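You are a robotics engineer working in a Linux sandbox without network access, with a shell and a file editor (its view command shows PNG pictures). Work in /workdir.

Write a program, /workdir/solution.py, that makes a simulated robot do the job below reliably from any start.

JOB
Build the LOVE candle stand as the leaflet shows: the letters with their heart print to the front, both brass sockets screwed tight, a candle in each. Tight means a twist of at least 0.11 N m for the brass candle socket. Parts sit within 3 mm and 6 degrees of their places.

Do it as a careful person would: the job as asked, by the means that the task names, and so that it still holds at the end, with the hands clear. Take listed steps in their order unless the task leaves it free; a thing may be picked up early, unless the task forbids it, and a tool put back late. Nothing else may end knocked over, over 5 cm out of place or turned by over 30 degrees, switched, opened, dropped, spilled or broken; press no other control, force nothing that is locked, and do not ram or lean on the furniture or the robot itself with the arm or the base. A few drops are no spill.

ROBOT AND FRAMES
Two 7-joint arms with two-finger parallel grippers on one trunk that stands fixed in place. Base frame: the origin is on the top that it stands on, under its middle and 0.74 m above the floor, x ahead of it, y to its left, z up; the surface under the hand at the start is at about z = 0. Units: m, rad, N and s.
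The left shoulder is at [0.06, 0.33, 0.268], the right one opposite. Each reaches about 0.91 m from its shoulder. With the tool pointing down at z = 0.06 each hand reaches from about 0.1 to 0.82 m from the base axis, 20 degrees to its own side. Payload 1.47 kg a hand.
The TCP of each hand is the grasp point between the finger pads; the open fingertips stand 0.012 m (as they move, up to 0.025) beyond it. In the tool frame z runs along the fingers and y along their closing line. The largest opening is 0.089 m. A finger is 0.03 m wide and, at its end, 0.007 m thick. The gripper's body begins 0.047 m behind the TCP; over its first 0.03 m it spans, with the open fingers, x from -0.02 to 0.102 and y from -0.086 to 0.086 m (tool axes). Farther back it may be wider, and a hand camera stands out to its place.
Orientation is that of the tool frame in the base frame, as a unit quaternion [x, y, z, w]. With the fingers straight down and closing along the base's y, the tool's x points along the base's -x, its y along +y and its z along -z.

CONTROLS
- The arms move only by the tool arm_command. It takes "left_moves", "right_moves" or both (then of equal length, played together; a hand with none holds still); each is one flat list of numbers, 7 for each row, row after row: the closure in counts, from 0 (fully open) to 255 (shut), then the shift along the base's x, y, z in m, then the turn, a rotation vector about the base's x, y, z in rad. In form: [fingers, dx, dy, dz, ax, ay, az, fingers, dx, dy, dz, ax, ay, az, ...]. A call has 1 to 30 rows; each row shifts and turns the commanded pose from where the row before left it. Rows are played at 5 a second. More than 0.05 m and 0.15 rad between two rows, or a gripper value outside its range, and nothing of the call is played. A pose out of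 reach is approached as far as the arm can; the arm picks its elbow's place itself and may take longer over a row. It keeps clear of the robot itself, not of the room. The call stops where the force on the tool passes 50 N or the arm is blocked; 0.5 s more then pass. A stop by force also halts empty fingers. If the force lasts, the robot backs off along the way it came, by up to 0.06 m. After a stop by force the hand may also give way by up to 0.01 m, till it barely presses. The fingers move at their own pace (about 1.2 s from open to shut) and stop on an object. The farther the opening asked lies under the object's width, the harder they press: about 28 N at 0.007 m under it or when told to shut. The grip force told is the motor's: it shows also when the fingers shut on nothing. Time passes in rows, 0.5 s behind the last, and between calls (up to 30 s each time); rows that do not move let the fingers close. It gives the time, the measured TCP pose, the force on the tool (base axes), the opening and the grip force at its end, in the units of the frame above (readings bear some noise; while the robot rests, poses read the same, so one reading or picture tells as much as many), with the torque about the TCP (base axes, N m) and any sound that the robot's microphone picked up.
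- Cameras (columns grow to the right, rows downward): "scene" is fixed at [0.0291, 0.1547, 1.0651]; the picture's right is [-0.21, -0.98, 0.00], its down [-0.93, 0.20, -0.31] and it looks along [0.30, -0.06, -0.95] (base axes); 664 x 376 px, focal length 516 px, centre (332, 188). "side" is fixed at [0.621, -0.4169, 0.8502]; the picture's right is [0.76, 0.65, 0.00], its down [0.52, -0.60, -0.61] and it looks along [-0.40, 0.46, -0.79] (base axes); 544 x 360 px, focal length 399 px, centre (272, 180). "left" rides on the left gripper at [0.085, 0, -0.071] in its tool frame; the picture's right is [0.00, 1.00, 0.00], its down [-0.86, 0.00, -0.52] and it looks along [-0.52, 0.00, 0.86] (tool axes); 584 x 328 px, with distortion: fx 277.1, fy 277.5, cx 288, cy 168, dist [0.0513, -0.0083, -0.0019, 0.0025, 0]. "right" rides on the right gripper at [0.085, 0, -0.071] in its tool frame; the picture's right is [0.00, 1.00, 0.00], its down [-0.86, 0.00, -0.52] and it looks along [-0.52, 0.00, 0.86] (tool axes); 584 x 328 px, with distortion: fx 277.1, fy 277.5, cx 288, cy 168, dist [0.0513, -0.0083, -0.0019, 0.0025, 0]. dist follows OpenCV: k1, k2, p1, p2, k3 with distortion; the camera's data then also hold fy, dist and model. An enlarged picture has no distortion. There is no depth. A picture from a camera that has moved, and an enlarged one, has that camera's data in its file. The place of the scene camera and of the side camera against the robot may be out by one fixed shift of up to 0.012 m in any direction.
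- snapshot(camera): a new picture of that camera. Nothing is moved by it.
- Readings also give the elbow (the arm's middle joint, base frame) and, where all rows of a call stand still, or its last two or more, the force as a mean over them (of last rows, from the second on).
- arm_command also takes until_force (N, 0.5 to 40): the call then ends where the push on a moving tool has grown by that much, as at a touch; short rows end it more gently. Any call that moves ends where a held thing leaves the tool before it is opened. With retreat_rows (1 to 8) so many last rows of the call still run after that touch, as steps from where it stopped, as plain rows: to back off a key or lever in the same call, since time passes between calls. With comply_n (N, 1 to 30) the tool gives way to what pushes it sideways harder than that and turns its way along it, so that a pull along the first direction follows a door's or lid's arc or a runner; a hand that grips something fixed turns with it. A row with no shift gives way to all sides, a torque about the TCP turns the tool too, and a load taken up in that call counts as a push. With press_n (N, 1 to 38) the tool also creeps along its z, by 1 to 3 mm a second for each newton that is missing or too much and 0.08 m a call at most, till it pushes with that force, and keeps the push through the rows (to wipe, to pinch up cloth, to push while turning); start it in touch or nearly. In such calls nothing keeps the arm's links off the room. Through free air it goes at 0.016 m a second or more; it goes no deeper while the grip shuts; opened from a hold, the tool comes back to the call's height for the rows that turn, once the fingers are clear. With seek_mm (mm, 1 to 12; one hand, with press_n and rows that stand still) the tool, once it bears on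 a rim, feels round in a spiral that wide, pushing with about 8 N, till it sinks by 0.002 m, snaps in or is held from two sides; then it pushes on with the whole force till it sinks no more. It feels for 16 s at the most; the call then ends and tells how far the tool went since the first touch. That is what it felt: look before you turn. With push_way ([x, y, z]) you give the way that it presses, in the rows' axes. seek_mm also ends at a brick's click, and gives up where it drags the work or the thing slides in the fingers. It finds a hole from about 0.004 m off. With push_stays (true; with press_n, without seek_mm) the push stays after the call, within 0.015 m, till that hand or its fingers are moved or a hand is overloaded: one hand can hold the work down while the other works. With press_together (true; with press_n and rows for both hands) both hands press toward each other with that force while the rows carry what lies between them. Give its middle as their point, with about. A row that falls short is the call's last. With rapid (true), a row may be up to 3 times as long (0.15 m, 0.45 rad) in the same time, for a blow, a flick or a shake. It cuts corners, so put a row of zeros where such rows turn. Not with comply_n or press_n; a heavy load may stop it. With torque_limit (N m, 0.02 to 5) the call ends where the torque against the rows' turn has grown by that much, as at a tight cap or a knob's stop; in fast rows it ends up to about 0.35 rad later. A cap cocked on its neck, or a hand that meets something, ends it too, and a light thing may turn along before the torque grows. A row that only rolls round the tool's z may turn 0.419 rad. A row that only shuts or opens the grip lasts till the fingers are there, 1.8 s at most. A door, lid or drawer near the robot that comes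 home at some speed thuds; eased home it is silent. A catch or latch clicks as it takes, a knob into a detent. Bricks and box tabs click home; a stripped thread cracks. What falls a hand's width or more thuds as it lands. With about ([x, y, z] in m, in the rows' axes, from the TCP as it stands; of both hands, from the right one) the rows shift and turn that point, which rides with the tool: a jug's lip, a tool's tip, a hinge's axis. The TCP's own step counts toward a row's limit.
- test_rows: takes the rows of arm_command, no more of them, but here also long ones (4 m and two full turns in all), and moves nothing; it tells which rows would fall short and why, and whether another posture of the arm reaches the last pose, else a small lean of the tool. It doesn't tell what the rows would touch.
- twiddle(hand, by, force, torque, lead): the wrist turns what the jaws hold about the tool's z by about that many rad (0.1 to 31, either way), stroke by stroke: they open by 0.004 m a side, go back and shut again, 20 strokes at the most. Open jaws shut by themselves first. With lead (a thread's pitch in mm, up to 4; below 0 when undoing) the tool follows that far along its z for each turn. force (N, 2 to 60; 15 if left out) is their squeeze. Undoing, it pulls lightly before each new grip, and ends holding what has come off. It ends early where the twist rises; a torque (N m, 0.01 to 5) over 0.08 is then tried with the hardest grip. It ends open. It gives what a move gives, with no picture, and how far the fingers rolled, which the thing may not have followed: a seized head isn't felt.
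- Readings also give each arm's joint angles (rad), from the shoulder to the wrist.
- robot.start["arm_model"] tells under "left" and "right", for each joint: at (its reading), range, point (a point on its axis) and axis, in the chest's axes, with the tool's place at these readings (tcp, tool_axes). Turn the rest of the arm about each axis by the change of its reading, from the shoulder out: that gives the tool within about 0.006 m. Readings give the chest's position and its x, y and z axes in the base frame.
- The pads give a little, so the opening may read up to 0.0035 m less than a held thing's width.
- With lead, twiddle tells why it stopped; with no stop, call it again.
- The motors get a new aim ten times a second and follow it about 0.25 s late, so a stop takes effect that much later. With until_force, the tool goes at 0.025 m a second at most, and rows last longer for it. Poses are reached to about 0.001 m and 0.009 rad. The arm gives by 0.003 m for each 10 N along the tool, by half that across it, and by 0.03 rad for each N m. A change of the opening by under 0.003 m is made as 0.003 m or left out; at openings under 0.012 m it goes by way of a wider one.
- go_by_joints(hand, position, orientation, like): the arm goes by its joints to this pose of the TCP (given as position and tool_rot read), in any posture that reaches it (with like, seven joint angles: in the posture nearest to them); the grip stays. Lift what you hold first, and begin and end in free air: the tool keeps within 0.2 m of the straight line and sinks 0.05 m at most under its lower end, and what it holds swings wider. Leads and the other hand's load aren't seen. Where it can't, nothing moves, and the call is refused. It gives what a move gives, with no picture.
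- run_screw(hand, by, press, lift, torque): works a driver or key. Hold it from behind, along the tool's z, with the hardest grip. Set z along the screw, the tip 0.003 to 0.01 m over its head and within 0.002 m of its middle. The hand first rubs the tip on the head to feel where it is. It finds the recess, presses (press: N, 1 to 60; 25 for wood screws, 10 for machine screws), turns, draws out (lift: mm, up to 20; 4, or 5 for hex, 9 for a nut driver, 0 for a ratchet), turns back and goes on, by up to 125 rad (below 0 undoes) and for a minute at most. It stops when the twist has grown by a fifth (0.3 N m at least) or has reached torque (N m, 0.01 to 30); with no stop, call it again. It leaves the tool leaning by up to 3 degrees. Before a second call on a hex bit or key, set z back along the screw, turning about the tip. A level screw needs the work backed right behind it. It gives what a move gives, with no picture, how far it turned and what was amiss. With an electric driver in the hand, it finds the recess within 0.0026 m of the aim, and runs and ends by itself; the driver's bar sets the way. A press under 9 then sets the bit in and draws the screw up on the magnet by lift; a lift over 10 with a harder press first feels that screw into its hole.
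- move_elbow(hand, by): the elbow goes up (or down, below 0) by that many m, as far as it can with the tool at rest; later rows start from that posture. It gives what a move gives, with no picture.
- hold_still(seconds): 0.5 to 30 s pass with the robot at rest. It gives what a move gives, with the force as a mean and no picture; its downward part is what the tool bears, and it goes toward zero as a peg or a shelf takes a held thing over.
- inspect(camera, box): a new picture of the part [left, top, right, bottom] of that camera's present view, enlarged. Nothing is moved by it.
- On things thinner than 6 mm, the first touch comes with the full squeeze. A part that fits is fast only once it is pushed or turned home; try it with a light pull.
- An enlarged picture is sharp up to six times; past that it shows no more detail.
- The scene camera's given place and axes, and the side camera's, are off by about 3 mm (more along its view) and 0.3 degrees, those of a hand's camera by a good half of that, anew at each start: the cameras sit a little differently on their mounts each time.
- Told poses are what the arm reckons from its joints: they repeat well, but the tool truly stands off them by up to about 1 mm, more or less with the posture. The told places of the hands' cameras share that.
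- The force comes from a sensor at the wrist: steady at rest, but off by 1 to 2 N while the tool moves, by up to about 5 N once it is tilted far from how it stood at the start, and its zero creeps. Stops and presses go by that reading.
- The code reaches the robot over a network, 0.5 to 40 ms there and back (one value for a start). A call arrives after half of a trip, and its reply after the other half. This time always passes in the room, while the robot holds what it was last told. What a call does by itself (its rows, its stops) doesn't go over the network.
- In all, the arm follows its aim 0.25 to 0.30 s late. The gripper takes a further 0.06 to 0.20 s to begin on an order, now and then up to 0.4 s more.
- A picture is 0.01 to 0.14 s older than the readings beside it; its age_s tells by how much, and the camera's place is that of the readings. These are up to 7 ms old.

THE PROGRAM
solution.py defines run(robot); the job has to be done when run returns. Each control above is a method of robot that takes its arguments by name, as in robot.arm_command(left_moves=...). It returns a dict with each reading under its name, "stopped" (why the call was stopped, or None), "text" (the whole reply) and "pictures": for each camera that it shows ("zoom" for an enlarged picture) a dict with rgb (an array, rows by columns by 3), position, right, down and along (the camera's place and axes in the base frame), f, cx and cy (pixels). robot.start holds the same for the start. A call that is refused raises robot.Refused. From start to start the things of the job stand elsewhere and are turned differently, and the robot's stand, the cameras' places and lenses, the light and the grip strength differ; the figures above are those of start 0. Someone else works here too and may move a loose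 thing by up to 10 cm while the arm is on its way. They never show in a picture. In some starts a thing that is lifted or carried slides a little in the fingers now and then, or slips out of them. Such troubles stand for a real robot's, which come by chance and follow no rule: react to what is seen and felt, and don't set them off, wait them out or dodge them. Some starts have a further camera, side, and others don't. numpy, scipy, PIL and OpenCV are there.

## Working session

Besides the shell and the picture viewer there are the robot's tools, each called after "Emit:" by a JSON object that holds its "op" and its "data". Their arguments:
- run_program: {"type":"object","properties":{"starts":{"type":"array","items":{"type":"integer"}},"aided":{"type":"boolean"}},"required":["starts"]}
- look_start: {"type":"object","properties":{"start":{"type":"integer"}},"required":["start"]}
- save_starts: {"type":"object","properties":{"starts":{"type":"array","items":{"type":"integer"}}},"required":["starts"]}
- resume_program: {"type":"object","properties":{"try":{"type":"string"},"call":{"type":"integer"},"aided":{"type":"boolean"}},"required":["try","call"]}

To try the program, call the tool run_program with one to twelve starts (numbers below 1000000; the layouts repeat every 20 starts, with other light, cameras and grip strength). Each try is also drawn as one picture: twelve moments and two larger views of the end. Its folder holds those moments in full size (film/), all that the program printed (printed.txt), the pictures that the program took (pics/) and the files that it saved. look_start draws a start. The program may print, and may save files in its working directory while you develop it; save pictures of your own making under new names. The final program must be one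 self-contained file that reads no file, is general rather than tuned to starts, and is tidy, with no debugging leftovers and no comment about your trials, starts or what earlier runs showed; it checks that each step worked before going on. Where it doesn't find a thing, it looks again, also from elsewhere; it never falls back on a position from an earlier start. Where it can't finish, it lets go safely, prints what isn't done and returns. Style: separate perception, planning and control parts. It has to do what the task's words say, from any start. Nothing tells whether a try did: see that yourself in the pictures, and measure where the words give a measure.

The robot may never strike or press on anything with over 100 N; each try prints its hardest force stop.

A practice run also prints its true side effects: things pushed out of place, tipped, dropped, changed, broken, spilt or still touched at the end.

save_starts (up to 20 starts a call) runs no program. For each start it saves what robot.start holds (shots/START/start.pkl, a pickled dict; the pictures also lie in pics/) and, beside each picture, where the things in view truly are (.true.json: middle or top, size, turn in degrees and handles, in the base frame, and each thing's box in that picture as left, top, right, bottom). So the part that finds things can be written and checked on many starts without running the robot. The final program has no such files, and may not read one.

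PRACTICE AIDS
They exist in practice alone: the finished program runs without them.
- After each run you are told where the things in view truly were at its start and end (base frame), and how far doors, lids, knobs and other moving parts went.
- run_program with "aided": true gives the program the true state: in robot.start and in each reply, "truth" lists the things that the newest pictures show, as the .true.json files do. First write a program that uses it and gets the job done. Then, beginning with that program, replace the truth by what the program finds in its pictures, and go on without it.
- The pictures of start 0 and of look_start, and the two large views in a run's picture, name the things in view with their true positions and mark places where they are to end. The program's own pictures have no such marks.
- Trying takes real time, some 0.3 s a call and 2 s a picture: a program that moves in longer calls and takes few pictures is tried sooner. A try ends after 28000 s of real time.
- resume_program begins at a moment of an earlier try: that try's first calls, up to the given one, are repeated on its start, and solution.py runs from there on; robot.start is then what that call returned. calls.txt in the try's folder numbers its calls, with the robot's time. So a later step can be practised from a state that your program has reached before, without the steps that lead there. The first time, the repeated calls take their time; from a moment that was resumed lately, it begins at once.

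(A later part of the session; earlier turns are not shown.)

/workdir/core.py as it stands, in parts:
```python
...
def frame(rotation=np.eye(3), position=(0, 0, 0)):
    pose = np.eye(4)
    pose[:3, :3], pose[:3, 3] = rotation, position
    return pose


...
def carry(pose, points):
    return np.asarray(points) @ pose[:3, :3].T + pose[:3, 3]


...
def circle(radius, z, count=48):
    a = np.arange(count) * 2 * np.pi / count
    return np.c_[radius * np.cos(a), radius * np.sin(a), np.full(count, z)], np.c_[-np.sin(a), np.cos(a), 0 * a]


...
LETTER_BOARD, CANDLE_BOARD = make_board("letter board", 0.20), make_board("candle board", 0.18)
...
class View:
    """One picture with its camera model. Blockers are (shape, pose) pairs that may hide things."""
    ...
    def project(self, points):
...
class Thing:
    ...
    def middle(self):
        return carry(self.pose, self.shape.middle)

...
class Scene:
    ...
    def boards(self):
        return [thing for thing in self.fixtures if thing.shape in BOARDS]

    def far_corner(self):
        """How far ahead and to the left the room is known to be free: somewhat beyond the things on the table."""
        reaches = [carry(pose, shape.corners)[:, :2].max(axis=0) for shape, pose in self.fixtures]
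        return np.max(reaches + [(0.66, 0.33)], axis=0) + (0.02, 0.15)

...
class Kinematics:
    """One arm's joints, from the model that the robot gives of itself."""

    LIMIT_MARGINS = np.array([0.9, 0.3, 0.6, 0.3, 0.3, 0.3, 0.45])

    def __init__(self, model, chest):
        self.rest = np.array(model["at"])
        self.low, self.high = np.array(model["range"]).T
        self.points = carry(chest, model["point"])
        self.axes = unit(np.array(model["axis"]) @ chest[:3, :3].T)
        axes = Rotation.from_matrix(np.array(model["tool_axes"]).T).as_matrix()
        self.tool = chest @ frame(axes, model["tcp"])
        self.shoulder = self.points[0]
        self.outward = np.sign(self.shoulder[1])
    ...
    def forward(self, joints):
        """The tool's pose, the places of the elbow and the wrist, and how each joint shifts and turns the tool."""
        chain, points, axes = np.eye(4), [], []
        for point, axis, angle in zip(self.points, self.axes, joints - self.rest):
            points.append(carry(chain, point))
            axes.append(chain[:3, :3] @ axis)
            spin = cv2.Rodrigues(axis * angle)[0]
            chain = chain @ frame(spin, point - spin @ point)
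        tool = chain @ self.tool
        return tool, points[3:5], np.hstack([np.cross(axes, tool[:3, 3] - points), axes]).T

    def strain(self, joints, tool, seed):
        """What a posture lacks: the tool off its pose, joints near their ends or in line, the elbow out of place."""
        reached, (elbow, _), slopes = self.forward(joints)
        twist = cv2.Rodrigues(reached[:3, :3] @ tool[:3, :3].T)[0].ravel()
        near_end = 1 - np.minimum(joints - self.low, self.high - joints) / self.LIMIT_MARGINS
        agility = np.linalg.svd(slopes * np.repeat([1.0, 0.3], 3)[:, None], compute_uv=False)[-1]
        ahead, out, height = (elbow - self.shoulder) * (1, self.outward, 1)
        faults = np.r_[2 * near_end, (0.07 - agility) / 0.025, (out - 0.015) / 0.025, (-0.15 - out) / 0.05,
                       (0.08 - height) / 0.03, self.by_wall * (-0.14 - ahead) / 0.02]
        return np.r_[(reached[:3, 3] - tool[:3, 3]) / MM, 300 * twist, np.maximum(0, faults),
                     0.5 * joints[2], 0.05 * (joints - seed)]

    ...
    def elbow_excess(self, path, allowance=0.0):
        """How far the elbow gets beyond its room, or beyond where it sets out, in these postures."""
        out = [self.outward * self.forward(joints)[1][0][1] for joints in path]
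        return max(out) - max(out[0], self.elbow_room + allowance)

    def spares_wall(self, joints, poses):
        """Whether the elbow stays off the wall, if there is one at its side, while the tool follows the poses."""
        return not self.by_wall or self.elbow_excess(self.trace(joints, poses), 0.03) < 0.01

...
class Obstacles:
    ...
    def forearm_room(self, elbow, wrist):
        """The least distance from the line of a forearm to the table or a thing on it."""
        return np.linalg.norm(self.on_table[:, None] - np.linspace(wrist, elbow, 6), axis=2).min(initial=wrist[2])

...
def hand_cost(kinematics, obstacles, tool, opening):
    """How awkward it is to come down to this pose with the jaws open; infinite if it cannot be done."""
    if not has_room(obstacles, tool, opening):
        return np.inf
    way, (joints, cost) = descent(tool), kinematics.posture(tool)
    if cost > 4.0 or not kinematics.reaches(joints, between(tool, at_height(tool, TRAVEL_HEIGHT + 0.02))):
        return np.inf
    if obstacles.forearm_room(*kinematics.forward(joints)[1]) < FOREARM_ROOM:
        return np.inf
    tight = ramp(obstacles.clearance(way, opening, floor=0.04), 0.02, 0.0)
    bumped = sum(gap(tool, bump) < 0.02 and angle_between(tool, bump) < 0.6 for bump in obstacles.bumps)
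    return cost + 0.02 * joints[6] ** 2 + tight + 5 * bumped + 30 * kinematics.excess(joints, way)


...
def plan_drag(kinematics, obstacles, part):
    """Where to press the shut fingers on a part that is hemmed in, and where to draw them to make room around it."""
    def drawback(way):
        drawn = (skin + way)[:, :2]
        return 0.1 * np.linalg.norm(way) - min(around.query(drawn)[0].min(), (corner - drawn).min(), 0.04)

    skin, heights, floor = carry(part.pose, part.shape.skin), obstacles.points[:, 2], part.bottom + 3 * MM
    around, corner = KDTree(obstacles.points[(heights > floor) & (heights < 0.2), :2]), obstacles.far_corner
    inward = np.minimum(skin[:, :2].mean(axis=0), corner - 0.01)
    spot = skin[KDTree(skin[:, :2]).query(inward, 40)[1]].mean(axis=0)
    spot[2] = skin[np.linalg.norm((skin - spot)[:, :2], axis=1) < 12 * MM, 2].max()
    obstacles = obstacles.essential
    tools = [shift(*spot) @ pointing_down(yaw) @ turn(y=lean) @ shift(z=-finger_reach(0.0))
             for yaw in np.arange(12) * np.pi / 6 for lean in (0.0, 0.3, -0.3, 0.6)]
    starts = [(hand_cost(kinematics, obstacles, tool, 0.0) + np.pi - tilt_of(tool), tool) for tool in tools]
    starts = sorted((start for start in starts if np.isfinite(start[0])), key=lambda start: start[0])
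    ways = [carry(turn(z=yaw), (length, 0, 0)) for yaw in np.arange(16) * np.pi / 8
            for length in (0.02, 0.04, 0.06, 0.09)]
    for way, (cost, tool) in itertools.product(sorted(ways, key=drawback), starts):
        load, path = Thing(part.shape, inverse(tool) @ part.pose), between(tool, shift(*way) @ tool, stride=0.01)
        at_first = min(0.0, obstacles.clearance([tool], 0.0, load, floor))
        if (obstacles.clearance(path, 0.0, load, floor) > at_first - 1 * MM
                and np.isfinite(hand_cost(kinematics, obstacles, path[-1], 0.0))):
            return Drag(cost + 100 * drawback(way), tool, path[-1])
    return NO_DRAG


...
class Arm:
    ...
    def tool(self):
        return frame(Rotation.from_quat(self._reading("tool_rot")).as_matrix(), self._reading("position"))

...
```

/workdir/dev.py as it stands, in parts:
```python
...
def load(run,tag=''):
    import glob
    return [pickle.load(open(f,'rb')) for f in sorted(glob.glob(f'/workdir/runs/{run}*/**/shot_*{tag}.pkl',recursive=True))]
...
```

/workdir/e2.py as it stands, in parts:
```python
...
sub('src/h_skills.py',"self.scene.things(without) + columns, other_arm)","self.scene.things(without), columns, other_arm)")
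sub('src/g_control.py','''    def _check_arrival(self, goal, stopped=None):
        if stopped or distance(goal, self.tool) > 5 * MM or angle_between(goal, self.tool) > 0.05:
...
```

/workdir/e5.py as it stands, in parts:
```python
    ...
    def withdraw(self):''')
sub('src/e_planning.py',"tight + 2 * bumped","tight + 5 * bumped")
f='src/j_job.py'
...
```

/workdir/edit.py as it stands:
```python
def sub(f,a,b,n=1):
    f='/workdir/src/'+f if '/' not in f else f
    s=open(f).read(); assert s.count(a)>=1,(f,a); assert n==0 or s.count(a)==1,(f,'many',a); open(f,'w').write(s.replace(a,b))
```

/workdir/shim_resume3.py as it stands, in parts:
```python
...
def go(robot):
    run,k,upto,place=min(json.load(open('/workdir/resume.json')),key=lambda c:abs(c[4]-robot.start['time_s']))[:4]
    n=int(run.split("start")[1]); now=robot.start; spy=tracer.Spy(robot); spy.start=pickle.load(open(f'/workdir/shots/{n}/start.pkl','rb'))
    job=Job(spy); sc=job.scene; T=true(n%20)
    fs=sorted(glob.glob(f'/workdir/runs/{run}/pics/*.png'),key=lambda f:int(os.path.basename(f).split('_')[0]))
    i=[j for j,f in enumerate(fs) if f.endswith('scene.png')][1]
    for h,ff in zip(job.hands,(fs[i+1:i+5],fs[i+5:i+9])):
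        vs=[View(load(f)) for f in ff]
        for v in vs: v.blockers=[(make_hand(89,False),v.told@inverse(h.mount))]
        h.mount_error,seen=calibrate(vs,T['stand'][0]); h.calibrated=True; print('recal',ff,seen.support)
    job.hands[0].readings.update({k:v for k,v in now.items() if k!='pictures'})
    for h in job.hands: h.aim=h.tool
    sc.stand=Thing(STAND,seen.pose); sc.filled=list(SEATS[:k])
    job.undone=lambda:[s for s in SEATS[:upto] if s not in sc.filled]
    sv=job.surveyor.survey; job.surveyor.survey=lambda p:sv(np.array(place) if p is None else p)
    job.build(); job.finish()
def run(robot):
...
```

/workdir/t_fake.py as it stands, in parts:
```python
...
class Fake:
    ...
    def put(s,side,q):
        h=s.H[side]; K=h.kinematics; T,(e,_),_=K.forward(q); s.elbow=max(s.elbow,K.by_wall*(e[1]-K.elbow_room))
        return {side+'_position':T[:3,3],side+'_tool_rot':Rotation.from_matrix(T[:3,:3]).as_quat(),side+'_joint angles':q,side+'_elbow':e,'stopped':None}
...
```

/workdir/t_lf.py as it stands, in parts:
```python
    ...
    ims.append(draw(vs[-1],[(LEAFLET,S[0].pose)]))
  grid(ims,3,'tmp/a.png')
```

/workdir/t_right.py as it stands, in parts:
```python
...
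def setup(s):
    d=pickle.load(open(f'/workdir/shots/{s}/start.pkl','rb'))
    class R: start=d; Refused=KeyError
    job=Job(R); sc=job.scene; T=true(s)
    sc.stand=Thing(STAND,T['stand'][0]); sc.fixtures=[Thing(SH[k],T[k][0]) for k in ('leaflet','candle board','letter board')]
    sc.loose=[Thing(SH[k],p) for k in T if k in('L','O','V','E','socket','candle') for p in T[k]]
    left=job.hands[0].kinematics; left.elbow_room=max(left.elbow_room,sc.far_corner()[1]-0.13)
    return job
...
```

View /workdir/runs/055_start1053/film.png

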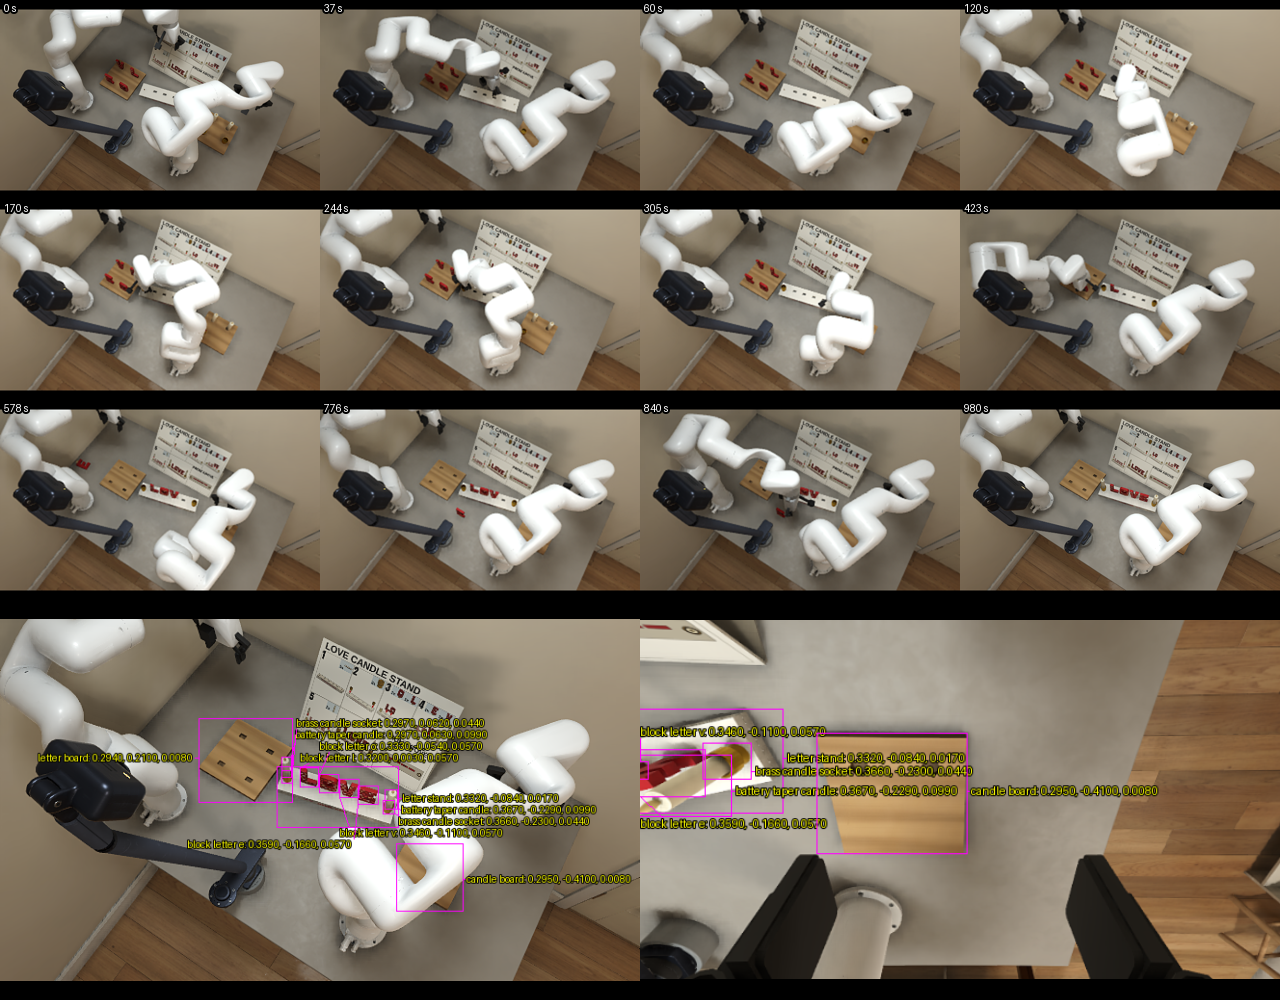

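```bash
cd /workdir; n=$(grep -n "SETBACK" runs/055_start1053/log.txt | head -1 | cut -d: -f1); sed -n "$((n-28)),$((n+14))p" runs/055_start1053/log.txt | cut -c1-150
```

```text
== sweep t625 E
== survey t625 
 go_by_joints t662 l tool(254.0 437.2 219.6 h-82) w68.0 ey0.23 j4 2.92  True
 feel_down t667 l tool(254.6 437.0 25.7 h-82) w68.0 ey0.33 j4 2.87  False
 take_fallen t669 l tool(254.5 436.9 25.7 h-82) w48.2 ey0.33 j4 2.87 load(244.1 515.4 4.5 y7.7 t90.0) 
 lift t671 l tool(254.1 437.1 50.9 h-82) w48.2 ey0.31 j4 2.91 load(243.7 515.6 29.7 y7.7 t90.0) 
 feel_down t695 l tool(175.0 -22.3 99.5 h135) w47.9 ey0.22 j4 2.08 load(160.3 -7.6 20.2 y-135.0 t0.3) False
 feel_down t698 l tool(175.2 -22.3 90.1 h135) w47.9 ey0.21 j4 2.09 load(160.5 -7.6 10.8 y-135.0 t0.3) True
 let_go t700 l tool(174.7 -21.8 123.2 h135) w64.1 ey0.23 j4 2.06  
 set_down t700 l tool(174.7 -21.8 123.2 h135) w64.1 ey0.23 j4 2.06  
 withdraw t702 l tool(174.6 -22.0 199.8 h135) w64.1 ey0.25 j4 1.96  
 go_by_joints t706 l tool(219.6 -45.6 220.3 h147) w88.9 ey0.34 j4 2.27  True
 go_by_joints t708 l tool(180.9 -74.9 204.3 h107) w88.9 ey0.32 j4 2.25  True
   search#28 E 10s s0.82(153.9 -2.0 10.0 y-134.9 t0.2) s0.81(153.9 -2.0 10.0 y-134.9 t0.2) s0.81(153.9 -2.0 10.0 y-134.9 t0.2)
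   fit#29 E s0.74 (154.2 -2.0 10.2 y-134.9 t0.2) d [ 0.3 -0.   0.2] [ 0.  -0.1  0. ]
== examine t708 
== sweep t708 E
== stand_aside t708 
!! swing none 1.0 [ 0.18 -0.07  0.2 ] [ 1.42 -0.13 -0.13  2.25 -0.02  1.02  0.01] -> [ 0.15 -0.    0.05] [ 1.28 -0.04  0.01  2.7   0.    0.49 -1.06]
   fit#30 E s0.99 (155.0 -2.3 10.2 y-134.8 t0.0) d [ 0.8 -0.2  0. ] [0.  0.  0.1]
   fit#31 E s0.97 (155.6 -2.1 10.2 y-134.9 t0.0) d [0.6 0.2 0. ] [ 0.   0.  -0.1]
 feel_down t741 l tool(155.6 -1.8 50.2 h45) w32.4 ey0.29 j4 2.69  False
   fit#32 E s0.89 (155.7 -2.1 10.2 y-134.9 t0.0) d [0. 0. 0.] [0. 0. 0.]
    true in hand letter e [-0.1 -0.4  8.3] est [ 0.3 -0.2  9.7] {'size': [0.048, 0.012, 0.083], 'tilt': 0}
   fit#33 E s0.63 (155.1 -1.7 10.1 y-135.0 t0.1) d [ 0.   0.7 -0. ] [0.1 0.  0. ]
 take t742 l tool(155.7 -1.8 50.3 h45) w11.9 ey0.29 j4 2.69 load(155.1 -1.7 10.1 y-135.0 t0.1) 
 lift t744 l tool(155.7 -2.1 75.7 h45) w11.9 ey0.32 j4 2.68 load(155.1 -2.0 35.5 y-135.0 t0.1) 
!! swing with load 1.0 [ 0.16 -0.    0.08] [ 1.51 -0.12 -0.23  2.68 -0.05  0.59 -1.03] -> [ 0.36 -0.17  0.07] [ 0.78  0.58  0.28  1.75 -0.2   0.84 -0.
!! SETBACK in carry_to the left elbow would come too near the wall
Setback: the left elbow would come too near the wall.
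 feel_down t762 l tool(160.8 -7.6 60.2 h90) w11.9 ey0.29 j4 2.66 load(160.3 -7.9 20.0 y-90.2 t0.1) False
 feel_down t764 l tool(161.0 -8.2 50.3 h90) w11.9 ey0.28 j4 2.67 load(160.5 -8.5 10.1 y-90.2 t0.1) True
 let_go t768 l tool(160.6 -8.0 122.5 h90) w28.4 ey0.34 j4 2.61  
 set_down t768 l tool(160.6 -8.0 122.5 h90) w28.4 ey0.34 j4 2.61  
 withdraw t768 l tool(160.6 -8.0 122.5 h90) w28.4 ey0.34 j4 2.61  
 withdraw t768 r tool(420.1 -483.3 300.3 h-180) w88.9 ey-0.30 j4 2.14  
!! swing none 1.0 [ 0.16 -0.01  0.12] [ 1.33 -0.22 -0.05  2.61 -0.01  0.76 -0.29] -> [0.42 0.32 0.3 ] [ 0.15 -0.41 -0.09  2.23 -0.04  1.32  0.07]
 go_by_joints t780 l tool(450.1 101.0 299.5 h-152) w88.9 ey0.32 j4 1.94  True
 go_by_joints t783 l tool(420.4 316.2 299.9 h-180) w88.9 ey0.34 j4 2.23  True
 go_by_joints t786 r tool(450.5 -99.8 299.6 h152) w88.9 ey-0.32 j4 1.93  True
 go_by_joints t788 r tool(420.1 -483.6 300.4 h-180) w88.9 ey-0.30 j4 2.13  True
   search#34 stand 3s s0.65(331.1 -83.6 27.0 y-77.0 t0.0) s0.49(331.1 -83.7 27.0 y103.0 t0.0) s0.39(316.8 -20.7 27.0 y-77.1 t0.0)
   search#35 letter board 1s s0.93(294.6 209.5 15.0 y0.2 t0.0) s0.93(294.6 209.5 15.0 y90.2 t0.0) s0.37(303.2 -398.2 15.0 y-0.0 t0.0)
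```

```bash
cd /workdir && sed 's/^    job.build(); job.finish()/    PR=core.plan_righting; core.plan_righting=lambda k,o,p,s: NO_TRANSFER if p.middle[1]>0.46 else PR(k,o,p,s)\n    job.build(); job.finish()/' shim_resume3.py > solution.py && echo '[["053_start1053",5,6,[0.24,0.42,0.1],530]]' > resume.json && grep -n "PR=" solution.py
```

```text
22:    PR=core.plan_righting; core.plan_righting=lambda k,o,p,s: NO_TRANSFER if p.middle[1]>0.46 else PR(k,o,p,s)
```

Emit:
{"op": "resume_program", "data": {"try": "053_start1053", "call": 358, "aided": true}}

```text
start 1053: the program ran to its end; ended at 859 s after 205 calls; force stops 0; side effects: pressed on wallx+ with the arm or base; picture: runs/056_start1053/film.png
truly, at the start (base frame, m): letter stand middle [0.332, -0.088, 0.017], turned -76.0 degrees; block letter l middle [0.35, 0.16, 0.045], turned -90.0 degrees; block letter o middle [0.24, 0.16, 0.045], turned -90.0 degrees; block letter v middle [0.35, 0.26, 0.045], turned -90.0 degrees; block letter e middle [0.24, 0.26, 0.045], turned -90.0 degrees; battery taper candle middle [0.345, -0.365, 0.063], turned -90.0 degrees; battery taper candle middle [0.345, -0.455, 0.063], turned -90.0 degrees; brass candle socket middle [0.253, -0.351, 0.032], turned 82.0 degrees; brass candle socket middle [0.269, -0.47, 0.032], turned 149.0 degrees; leaflet middle [0.558, -0.072, 0.133], turned -90.0 degrees; candle board middle [0.295, -0.41, 0.008], turned -90.0 degrees; letter board middle [0.295, 0.21, 0.008], turned -90.0 degrees
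truly, at the end (base frame, m): letter stand middle [0.332, -0.084, 0.017], turned -77.0 degrees; block letter l middle [0.32, 0.003, 0.057], turned -77.0 degrees; block letter o middle [0.333, -0.054, 0.057], turned -77.0 degrees; block letter v middle [0.346, -0.11, 0.057], turned -76.0 degrees; block letter e middle [0.25, 0.485, 0.006], turned 8.0 degrees; battery taper candle middle [0.345, -0.365, 0.063], turned -90.0 degrees; battery taper candle middle [0.345, -0.455, 0.063], turned -90.0 degrees; brass candle socket middle [0.366, -0.23, 0.044], turned -14.0 degrees; brass candle socket middle [0.297, 0.062, 0.044], turned 97.0 degrees; candle board middle [0.295, -0.41, 0.008], turned -90.0 degrees; letter board middle [0.294, 0.21, 0.008], turned -90.0 degrees
!! | the left forearm leant on something, up to 87 N
!! | stopped in row 2 (left hand): the arm was blocked (forearm on something outside); the commanded pose is now the measured one
!! SETBACK in drag the left hand did not get there: stopped in row 2 (left hand): the arm was blocked (forearm on something outsid
!! | the left forearm leant on something, up to 272 N
!! | stopped in row 2 (left hand): the arm was blocked (forearm on something outside); the commanded pose is now the measured one
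!! SETBACK in drag the left hand did not get there: stopped in row 2 (left hand): the arm was blocked (forearm on something outsid
!! | the left forearm leant on something, up to 13 N
!! | the left forearm leant on something, up to 20 N
!! | the left forearm leant on something, up to 78 N
!! | stopped in row 2 (left hand): the arm was blocked (forearm on something outside); the commanded pose is now the measured one
!! SETBACK in drag the left hand did not get there: stopped in row 2 (left hand): the arm was blocked (forearm on something outsid
!! | the left forearm leant on something, up to 106 N
!! | stopped in row 2 (left hand): the arm was blocked (forearm on something outside); the commanded pose is now the measured one
!! SETBACK in drag the left hand did not get there: stopped in row 2 (left hand): the arm was blocked (forearm on something outsid
Not done: letter E
!! swing none 1.0 [0.24 0.47 0.22] [ 0.21 -1.19 -0.41  2.84 -0.69  1.5  -1.44] -> [0.42 0.32 0.3 ] [ 0.15 -0.41 -0.09  2.23 -0.04  1.32  0.07]
Not done: letter E
```

```bash
cd /workdir && grep -n -B4 -A3 "leant on" runs/056_start1053/log.txt | cut -c1-200 | head -70; cat tracer.py | head -60
```

```text
52-== examine t591 
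53-== sweep t591 E
54-== survey t591 
55-!! swing none 1.0 [0.27 0.35 0.21] [-0.73 -1.14  0.48  2.83  0.44  1.42 -2.51] -> [0.24 0.46 0.03] [-0.1  -0.5  -0.61  3.13 -1.19  0.55 -1.18]
56:!! | the left forearm leant on something, up to 87 N
57-!! | stopped in row 2 (left hand): the arm was blocked (forearm on something outside); the commanded pose is now the measured one
58-!! SETBACK in drag the left hand did not get there: stopped in row 2 (left hand): the arm was blocked (forearm on something outside); the commanded pose is now the measured one
59-Setback: the left hand did not get there: stopped in row 2 (left hand): the arm was blocked (forearm on something outside); the commanded pose is now the measured one.
--
107-== examine t671 
108-== sweep t671 E
109-== survey t671 
110-!! swing none 1.0 [0.27 0.35 0.2 ] [-0.74 -1.14  0.49  2.83  0.45  1.43 -2.52] -> [0.24 0.46 0.03] [-0.1  -0.5  -0.61  3.13 -1.19  0.56 -1.18]
111:!! | the left forearm leant on something, up to 272 N
112-!! | stopped in row 2 (left hand): the arm was blocked (forearm on something outside); the commanded pose is now the measured one
113-!! SETBACK in drag the left hand did not get there: stopped in row 2 (left hand): the arm was blocked (forearm on something outside); the commanded pose is now the measured one
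114-Setback: the left hand did not get there: stopped in row 2 (left hand): the arm was blocked (forearm on something outside); the commanded pose is now the measured one.
115- withdraw t691 l tool(233.0 470.6 215.2 h92) w0.0 ey0.42 j4 2.85  
116- withdraw t691 r tool(421.0 -483.2 301.1 h-180) w88.9 ey-0.33 j4 2.13  
117:!! | the left forearm leant on something, up to 13 N
118-!! swing none 1.0 [0.23 0.47 0.22] [ 0.27 -1.22 -0.44  2.85 -0.74  1.56 -1.38] -> [0.42 0.32 0.3 ] [ 0.15 -0.41 -0.09  2.23 -0.04  1.32  0.07]
119:!! | the left forearm leant on something, up to 20 N
120- go_by_joints t702 l tool(450.3 99.6 299.9 h-151) w88.9 ey0.32 j4 1.94  True
121- go_by_joints t704 l tool(419.8 317.0 300.0 h180) w88.9 ey0.34 j4 2.24  True
122- go_by_joints t706 r tool(449.9 -99.8 299.9 h151) w88.9 ey-0.32 j4 1.94  True
--
163-== examine t754 
164-== sweep t754 E
165-== survey t754 
166-!! swing none 1.0 [0.27 0.35 0.21] [-0.73 -1.14  0.49  2.83  0.44  1.43 -2.51] -> [0.24 0.46 0.03] [-0.1  -0.5  -0.61  3.13 -1.19  0.55 -1.18]
167:!! | the left forearm leant on something, up to 78 N
168-!! | stopped in row 2 (left hand): the arm was blocked (forearm on something outside); the commanded pose is now the measured one
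169-!! SETBACK in drag the left hand did not get there: stopped in row 2 (left hand): the arm was blocked (forearm on something outside); the commanded pose is now the measured one
170-Setback: the left hand did not get there: stopped in row 2 (left hand): the arm was blocked (forearm on something outside); the commanded pose is now the measured one.
--
218-== examine t833 
219-== sweep t833 E
220-== survey t833 
221-!! swing none 1.0 [0.27 0.35 0.2 ] [-0.74 -1.14  0.49  2.82  0.45  1.43 -2.52] -> [0.24 0.46 0.03] [-0.1  -0.5  -0.61  3.13 -1.19  0.55 -1.18]
222:!! | the left forearm leant on something, up to 106 N
223-!! | stopped in row 2 (left hand): the arm was blocked (forearm on something outside); the commanded pose is now the measured one
224-!! SETBACK in drag the left hand did not get there: stopped in row 2 (left hand): the arm was blocked (forearm on something outside); the commanded pose is now the measured one
225-Setback: the left hand did not get there: stopped in row 2 (left hand): the arm was blocked (forearm on something outside); the commanded pose is now the measured one.
"""dev-only tracing: wraps the core with logs and overlay pictures"""
import core, pickle, traceback, time, os
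from dev import *
LOG=[]; N=[0]; VIEWS={}
def log(*a): print(*a,flush=True)
def short(T): return f'({T[0,3]*1e3:.1f} {T[1,3]*1e3:.1f} {T[2,3]*1e3:.1f} y{np.degrees(yaw_of(T)):.1f} t{np.degrees(tilt_of(T)):.1f})'
def pack(v):
    k=id(v)
    if k not in VIEWS: VIEWS[k]=(v,len(VIEWS))
    return VIEWS[k][1]
def dump():
    vs=[dict(jpg=cv2.imencode('.png',v.rgb)[1],told=v.told,pose=v.pose,focal=v.focal,centre=v.centre,dist=v.distortion,hand=[(getattr(v,'op',89),b[1]) for b in map(tuple,v.blockers)]) for v,_ in VIEWS.values()]
    pickle.dump((vs,LOG),open('trace.pkl','wb'))
_look=core.Arm.look
class Spy:
    def __init__(s,r): s.r=r; s.truth=None; s.start=r.start; s.Refused=r.Refused
    def __getattr__(s,n):
        f=getattr(s.r,n)
        def g(**k):
            x=f(**k)
            if n in('snapshot','inspect'): s.truth=x.get('truth')
            return x
        return g
SEEN={}
def truth_log(h):
    for t in h.robot.truth or []:
        c=np.array(t.get('middle',t.get('centre',[0,0,0])),float); n=t['name']
        if h.load and np.linalg.norm(c-h.held.middle)<0.04 and ('socket' in n)==(h.load.shape is SOCKET) and 'stand' not in n and 'board' not in n:
            log('    true in hand',n[-8:],(carry(inverse(h.tool),c)*1e3).round(1),'est',(carry(h.load.pose,h.load.shape.middle)*1e3).round(1),{k:v for k,v in t.items() if k in('size',) or 'turn' in k or 'tilt' in k})
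def look(self,*a):
    v=_look(self,*a); truth_log(self); v.op=round(self.opening/MM); pack(v); return v
core.Arm.look=look
DEPTH=[0]
_fit=core.fit
def fit_(views,shape,guess,spread,reach=3*MM,blockers=(),pivot=None,start=None):
    r=_fit(views,shape,guess,spread,reach,blockers,pivot,start)
    if not DEPTH[0]:
        P=guess if pivot is None else pivot; d=inverse(P)@r.pose@inverse(guess)@P
        LOG.append(dict(kind='fit',views=[pack(v) for v in views],shape=shape.name,guess=guess,pose=r.pose,support=r.support,spread=spread,reach=reach,pivot=pivot,blockers=[(s.name,p) for s,p in blockers]))
        log(f'   fit#{len(LOG)-1} {shape.name} s{r.support:.2f} {short(r.pose)} d',(d[:3,3]*1e3).round(1),np.degrees(rotvec(d)).round(1))
    return r
core.fit=fit_
_search=core.search
def search_(views,shape,rests,area,blockers=(),**k):
    DEPTH[0]+=1; t=time.time()
    try: r=_search(views,shape,rests,area,blockers,**k)
    finally: DEPTH[0]-=1
    LOG.append(dict(kind='search',views=[pack(v) for v in views],shape=shape.name,rests=rests,area=area,kw=k,pose=r[0].pose if r else None,all=[(x.pose,x.support) for x in r],blockers=[(s.name,p) for s,p in blockers]))
    log(f'   search#{len(LOG)-1} {shape.name} {time.time()-t:.0f}s',*[f's{x.support:.2f}{short(x.pose)}' for x in r[:3]])
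    return r
core.search=search_
_cal=core.calibrate
def cal(*a,**k):
    r=_cal(*a,**k); log(f'   cal s{r[1].support:.2f}',short(r[1].pose),(r[0][:3,3]*1e3).round(1),rotvec(r[0]).round(4)); return r
core.calibrate=cal
def wrapm(cls,name):
    f=getattr(cls,name)
    def g(self,*a,**k):
        h=self if isinstance(self,core.Arm) else self.hands[0]
        try: r=f(self,*a,**k)
```

View /workdir/runs/056_start1053/film.png

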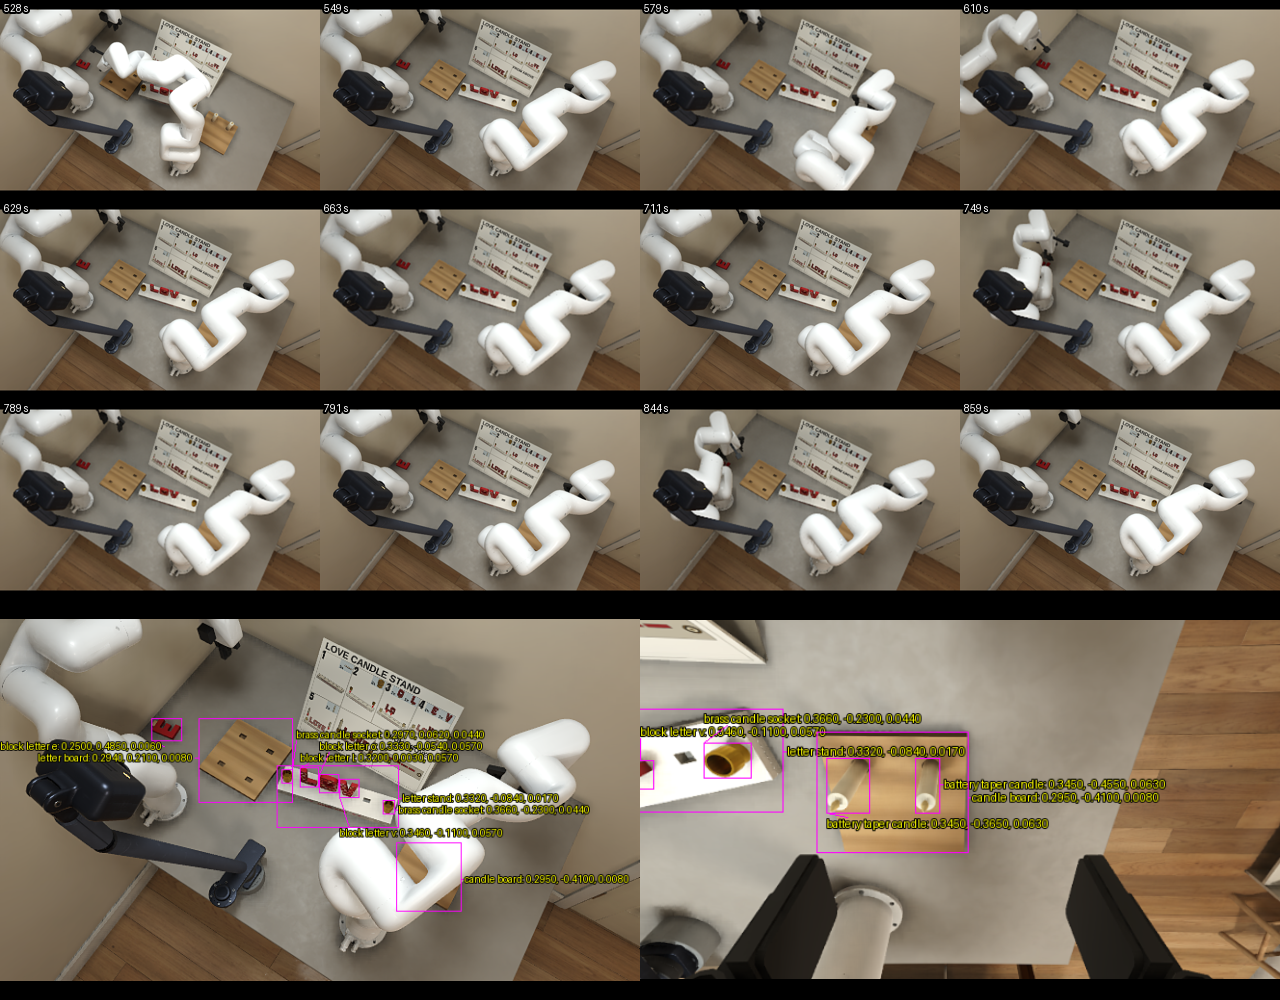

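```bash
cd /workdir && cat > t_fw.py <<'EOF'
from t_right import *
np.set_printoptions(precision=3,suppress=True,linewidth=200)
job=setup(1053); K=job.hands[0].kinematics; print('elbow_room',K.elbow_room,'far',job.scene.far_corner())
def pts(q):
    chain,P,A=np.eye(4),[],[]
    for point,axis,angle in zip(K.points,K.axes,np.array(q)-K.rest):
        P.append(carry(chain,point)); A.append(chain[:3,:3]@axis); s=cv2.Rodrigues(axis*angle)[0]; chain=chain@frame(s,point-s@point)
    return np.array(P),np.array(A),chain@K.tool
for q in ([0.21,-1.19,-0.41,2.84,-0.69,1.5,-1.44],[0.27,-1.22,-0.44,2.85,-0.74,1.56,-1.38],[-0.1,-0.5,-0.61,3.13,-1.19,0.55,-1.18],[-0.73,-1.14,0.48,2.83,0.44,1.42,-2.51],[0.15,-0.41,-0.09,2.23,-0.04,1.32,0.07]):
    P,A,T=pts(q); print(q,'\n elbow',P[3],'ax',A[3],'\n p4',P[4],'p5',P[5],'ax5',A[5],'p6',P[6],'\n tool',T[:3,3],'z',T[:3,2])
EOF
python t_fw.py; grep -h "leant on" runs/*/log.txt | sort | uniq -c | sort -rn | head; grep -l "leant on" runs/*/log.txt
```

```text
elbow_room 0.370024 far [0.68 0.48]
[0.21, -1.19, -0.41, 2.84, -0.69, 1.5, -1.44] 
 elbow [-0.184  0.403  0.421] ax [ 0.046  0.928 -0.37 ] 
 p4 [0.165 0.401 0.458] p5 [0.165 0.401 0.458] ax5 [0.117 0.946 0.302] p6 [0.24  0.422 0.363] 
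 tool [0.241 0.467 0.22 ] z [ 0.001  0.304 -0.953]
[0.27, -1.22, -0.44, 2.85, -0.74, 1.56, -1.38] 
 elbow [-0.184  0.421  0.413] ax [ 0.1    0.911 -0.4  ] 
 p4 [0.164 0.401 0.455] p5 [0.164 0.401 0.455] ax5 [0.165 0.933 0.32 ] p6 [0.237 0.421 0.357] 
 tool [0.234 0.47  0.216] z [-0.022  0.328 -0.944]
[-0.1, -0.5, -0.61, 3.13, -1.19, 0.55, -1.18] 
 elbow [-0.045  0.35   0.545] ax [-0.582  0.765 -0.275] 
 p4 [0.171 0.418 0.278] p5 [0.171 0.418 0.278] ax5 [0.389 0.88  0.272] p6 [0.242 0.419 0.177] 
 tool [0.242 0.462 0.033] z [ 0.004  0.294 -0.956]
[-0.73, -1.14, 0.48, 2.83, 0.44, 1.42, -2.51] 
 elbow [-0.108  0.147  0.432] ax [-0.448  0.789  0.42 ] 
 p4 [0.201 0.313 0.45 ] p5 [0.201 0.313 0.45 ] ax5 [-0.554  0.833 -0.002] p6 [0.265 0.355 0.353] 
 tool [0.265 0.355 0.203] z [ 0.001 -0.001 -1.   ]
[0.15, -0.41, -0.09, 2.23, -0.04, 1.32, 0.07] 
 elbow [-0.008  0.345  0.557] ax [ 0.067  0.997 -0.036] 
 p4 [0.343 0.321 0.547] p5 [0.343 0.321 0.547] ax5 [0.077 0.997 0.003] p6 [0.419 0.316 0.45 ] 
 tool [0.419 0.316 0.301] z [ 0.001  0.003 -1.   ]
      4     | the left forearm leant on something, up to 6 N
      2 !! | the left forearm leant on something, up to 13 N
      1 !! | the left forearm leant on something, up to 94 N
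      1 !! | the left forearm leant on something, up to 92 N
      1 !! | the left forearm leant on something, up to 91 N
      1 !! | the left forearm leant on something, up to 87 N
      1 !! | the left forearm leant on something, up to 78 N
      1 !! | the left forearm leant on something, up to 58 N
      1 !! | the left forearm leant on something, up to 272 N
      1 !! | the left forearm leant on something, up to 20 N
runs/013_start42/log.txt
runs/014_start62/log.txt
runs/015_start102/log.txt
runs/015_start113/log.txt
runs/016_start113/log.txt
runs/016_start114/log.txt
runs/035_start218/log.txt
runs/056_start1053/log.txt
```

```bash
cd /workdir && python - <<'EOF'
from edit import sub
f='src/e_planning.py'
sub(f,'''    LIMIT_MARGINS = np.array([0.9, 0.3, 0.6, 0.3, 0.3, 0.3, 0.45])
''','''    LIMIT_MARGINS = np.array([0.9, 0.3, 0.6, 0.3, 0.3, 0.3, 0.45])
    HOUSING_OFFSET, HOUSING_EXTRA_ROOM = 0.08, 0.055
''')
sub(f,'''        """The tool's pose, the places of the elbow and the wrist, and how each joint shifts and turns the tool."""
''','''        """The tool's pose, three places on the forearm, and how each joint shifts and turns the tool.

        The places are the elbow, the wrist, and the motor's housing that stands out beside the wrist.
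        """
''')
sub(f,'''        tool = chain @ self.tool
        return tool, points[3:5], np.hstack(''','''        tool, forearm = chain @ self.tool, points[3:5] + [points[4] + self.HOUSING_OFFSET * axes[5]]
        return tool, forearm, np.hstack(''')
sub(f,'''joints near their ends or in line, the elbow out of place."""
        reached, (elbow, _), slopes = self.forward(joints)''','''joints near their ends or in line, the arm out of place."""
        reached, (elbow, _, housing), slopes = self.forward(joints)''')
sub(f,'''                       (0.08 - height) / 0.03, self.by_wall * (-0.14 - ahead) / 0.02]''','''                       (0.08 - height) / 0.03, self.by_wall * (-0.14 - ahead) / 0.02,
                       self.by_wall * (housing[1] - self.HOUSING_EXTRA_ROOM - self.elbow_room) / 0.01]''')
sub(f,'''        """How far the elbow gets beyond its room, or beyond where it sets out, in these postures."""
        out = [self.outward * self.forward(joints)[1][0][1] for joints in path]
''','''        """How far the elbow or the wrist's housing gets beyond its room, or where it sets out, in these postures."""
        out = [max(self.outward * elbow[1], self.by_wall * (housing[1] - self.HOUSING_EXTRA_ROOM))
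               for elbow, _, housing in (self.forward(joints)[1] for joints in path)]
''')
sub(f,'''"""Whether the elbow stays off the wall,''','''"""Whether the arm stays off the wall,''')
sub(f,'''obstacles.forearm_room(*kinematics.forward(joints)[1]) <''','''obstacles.forearm_room(*kinematics.forward(joints)[1][:2]) <''')
sub(f,'''for lean in (0.0, 0.3, -0.3, 0.6)]''','''for lean in (0.0, 0.3, -0.3, 0.6, 0.85)]''')
sub('src/g_control.py','''elbow would come too near the wall''','''arm would come too near the wall''')
sub('/workdir/t_fake.py','''T,(e,_),_=K.forward(q); s.elbow=max(s.elbow,K.by_wall*(e[1]-K.elbow_room))''','''T,(e,_,hs),_=K.forward(q); s.elbow=max(s.elbow,K.by_wall*(e[1]-K.elbow_room)); s.hs=max(getattr(s,'hs',-1),hs[1]+0.055-s.job.scene.far_corner()[1])''')
sub('/workdir/t_fake.py','''f' elbow{F.elbow*1e3:.0f} \'''','''f' elbow{F.elbow*1e3:.0f} housing{F.hs*1e3:.0f} \'''')
EOF
sh build.sh; awk 'length>120' core.py | wc -l; grep -n "forward(" core.py tracer.py | cut -c1-140
cat > t_wl.py <<'EOF'
from t_right import *
from dev import grid
ims=[]
for s in (13,3,7,1,5,14,17,11,2):
    job=setup(s); sc=job.scene; d=pickle.load(open(f'/workdir/shots/{s}/start.pkl','rb')); v=View(d['pictures']['scene']); im=v.rgb[:,:,::-1].copy()
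    wy=max(0.53,[b for b in sc.boards() if b.shape is LETTER_BOARD][0].middle[1]+0.32); fx,fy=sc.far_corner()
    for P,c in (([(x,wy,0) for x in np.arange(0,.7,.03)],(0,0,255)),([(x,fy,0) for x in np.arange(0,.7,.03)]+[(fx,y,0) for y in np.arange(-.6,fy,.03)],(0,200,0))):
        for p in v.project(np.array(P)): cv2.circle(im,tuple(int(a) for a in p),1,c,-1)
    cv2.putText(im,str(s),(5,20),0,.7,(255,0,0),2); ims.append(cv2.resize(im,(664,376)))
cv2.imwrite('tmp/a.png',np.vstack([np.hstack(ims[i:i+3]) for i in (0,3,6)]))
EOF
python t_wl.py; timeout 500 python t_wall.py 0 12
```

```text
0
core.py:922:    def forward(self, joints):
core.py:938:        reached, (elbow, _, housing), slopes = self.forward(joints)
core.py:959:            joints[6] = wrap(self.wrist_sense * (heading_of(tool) - heading_of(self.forward(joints)[0])))
core.py:967:                tool, _, slopes = self.forward(joints)
core.py:976:        return distance(self.forward(self.trace(joints, poses)[-1])[0], poses[-1]) < 3 * MM
core.py:981:               for elbow, _, housing in (self.forward(joints)[1] for joints in path)]
core.py:995:        short = max(distance(self.forward(posture)[0], pose) for posture, pose in zip(path[1:], poses))
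core.py:1116:        room = around.clearance([kinematics.forward(joints)[0] for joints in path], opening, load)
core.py:1216:    if obstacles.forearm_room(*kinematics.forward(joints)[1][:2]) < FOREARM_ROOM:
tracer.py:84:                p=K.trace(self.joints,P)[-1]; d=np.linalg.norm(K.forward(p)[1][0]-K.forward(q)[1][0])
tracer.py:85:                if d>0.05: log('!! elbow repicked',self.side,self.joints.round(2),'pred',p.round(2),'got',q.round(2),K.forward(
0 lay13 wall0.53 far0.48 E [0.25 0.49 0.01] views2 | l c5.1 lean1.0 w48 t0 25s
1 lay9 wall0.63 far0.56 V [0.23 0.56 0.01] views3 | drag l 2.5 lean0.3 [-64. -64.] | l c13.4 lean0.4 w52 t90 | l c0.9 lean0.6 w52 t0 68s
2 lay16 wall0.65 far0.59 O [0.48 0.61 0.01] views3 | drag l -1.8 lean0.3 [  0. -90.] | l c10.3 lean0.4 w52 t90 | l c0.4 lean0.8 w52 t0 52s
3 lay16 wall0.65 far0.59 L [0.48 0.6  0.01] views3 | drag l -2.1 lean0.3 [  0. -90.] | l c10.3 lean0.4 w19 t90 | l c0.2 lean0.8 w19 t0 37s
4 lay14 wall0.53 far0.48 candle [0.37 0.47 0.01] views2 | l c1.0 lean0.8 w21 t0 13s
5 lay13 wall0.53 far0.48 E [0.37 0.49 0.01] views2 | NONE 1s
6 lay8 wall0.68 far0.61 V [0.32 0.64 0.01] views3 | drag l -0.4 lean0.3 [  0. -90.] | l c22.2 lean0.4 w52 t90 | l c1.0 lean0.6 w52 t0 48s
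7 lay18 wall0.63 far0.56 V [0.47 0.58 0.01] views3 | drag l -1.6 lean0.3 [  0. -90.] | l c25.0 lean0.4 w37 t90 | r c0.9 lean0.6 w52 t0 83s
8 lay14 wall0.53 far0.48 socket [0.55 0.51 0.01] views2 | drag l -1.4 lean0.3 [  0. -90.] | l c11.0 lean0.2 w34 t90 | l c0.4 lean1.0 w30 t0 36s
9 lay8 wall0.68 far0.61 E [0.4  0.61 0.01] views3 | drag l -2.0 lean0.3 [ 34. -83.] | l c11.1 lean0.4 w48 t90 | l c0.7 lean0.6 w48 t0 31s
10 lay15 wall0.61 far0.55 E [0.49 0.57 0.01] views2 | drag l -1.4 lean0.3 [  0. -90.] | l c0.8 lean0.6 w40 t0 19s
11 lay2 wall0.58 far0.53 L [0.4  0.54 0.01] views2 | drag l -1.9 lean0.3 [  0. -90.] | l c10.9 lean0.4 w19 t90 | l c0.3 lean0.8 w19 t0 30s
```

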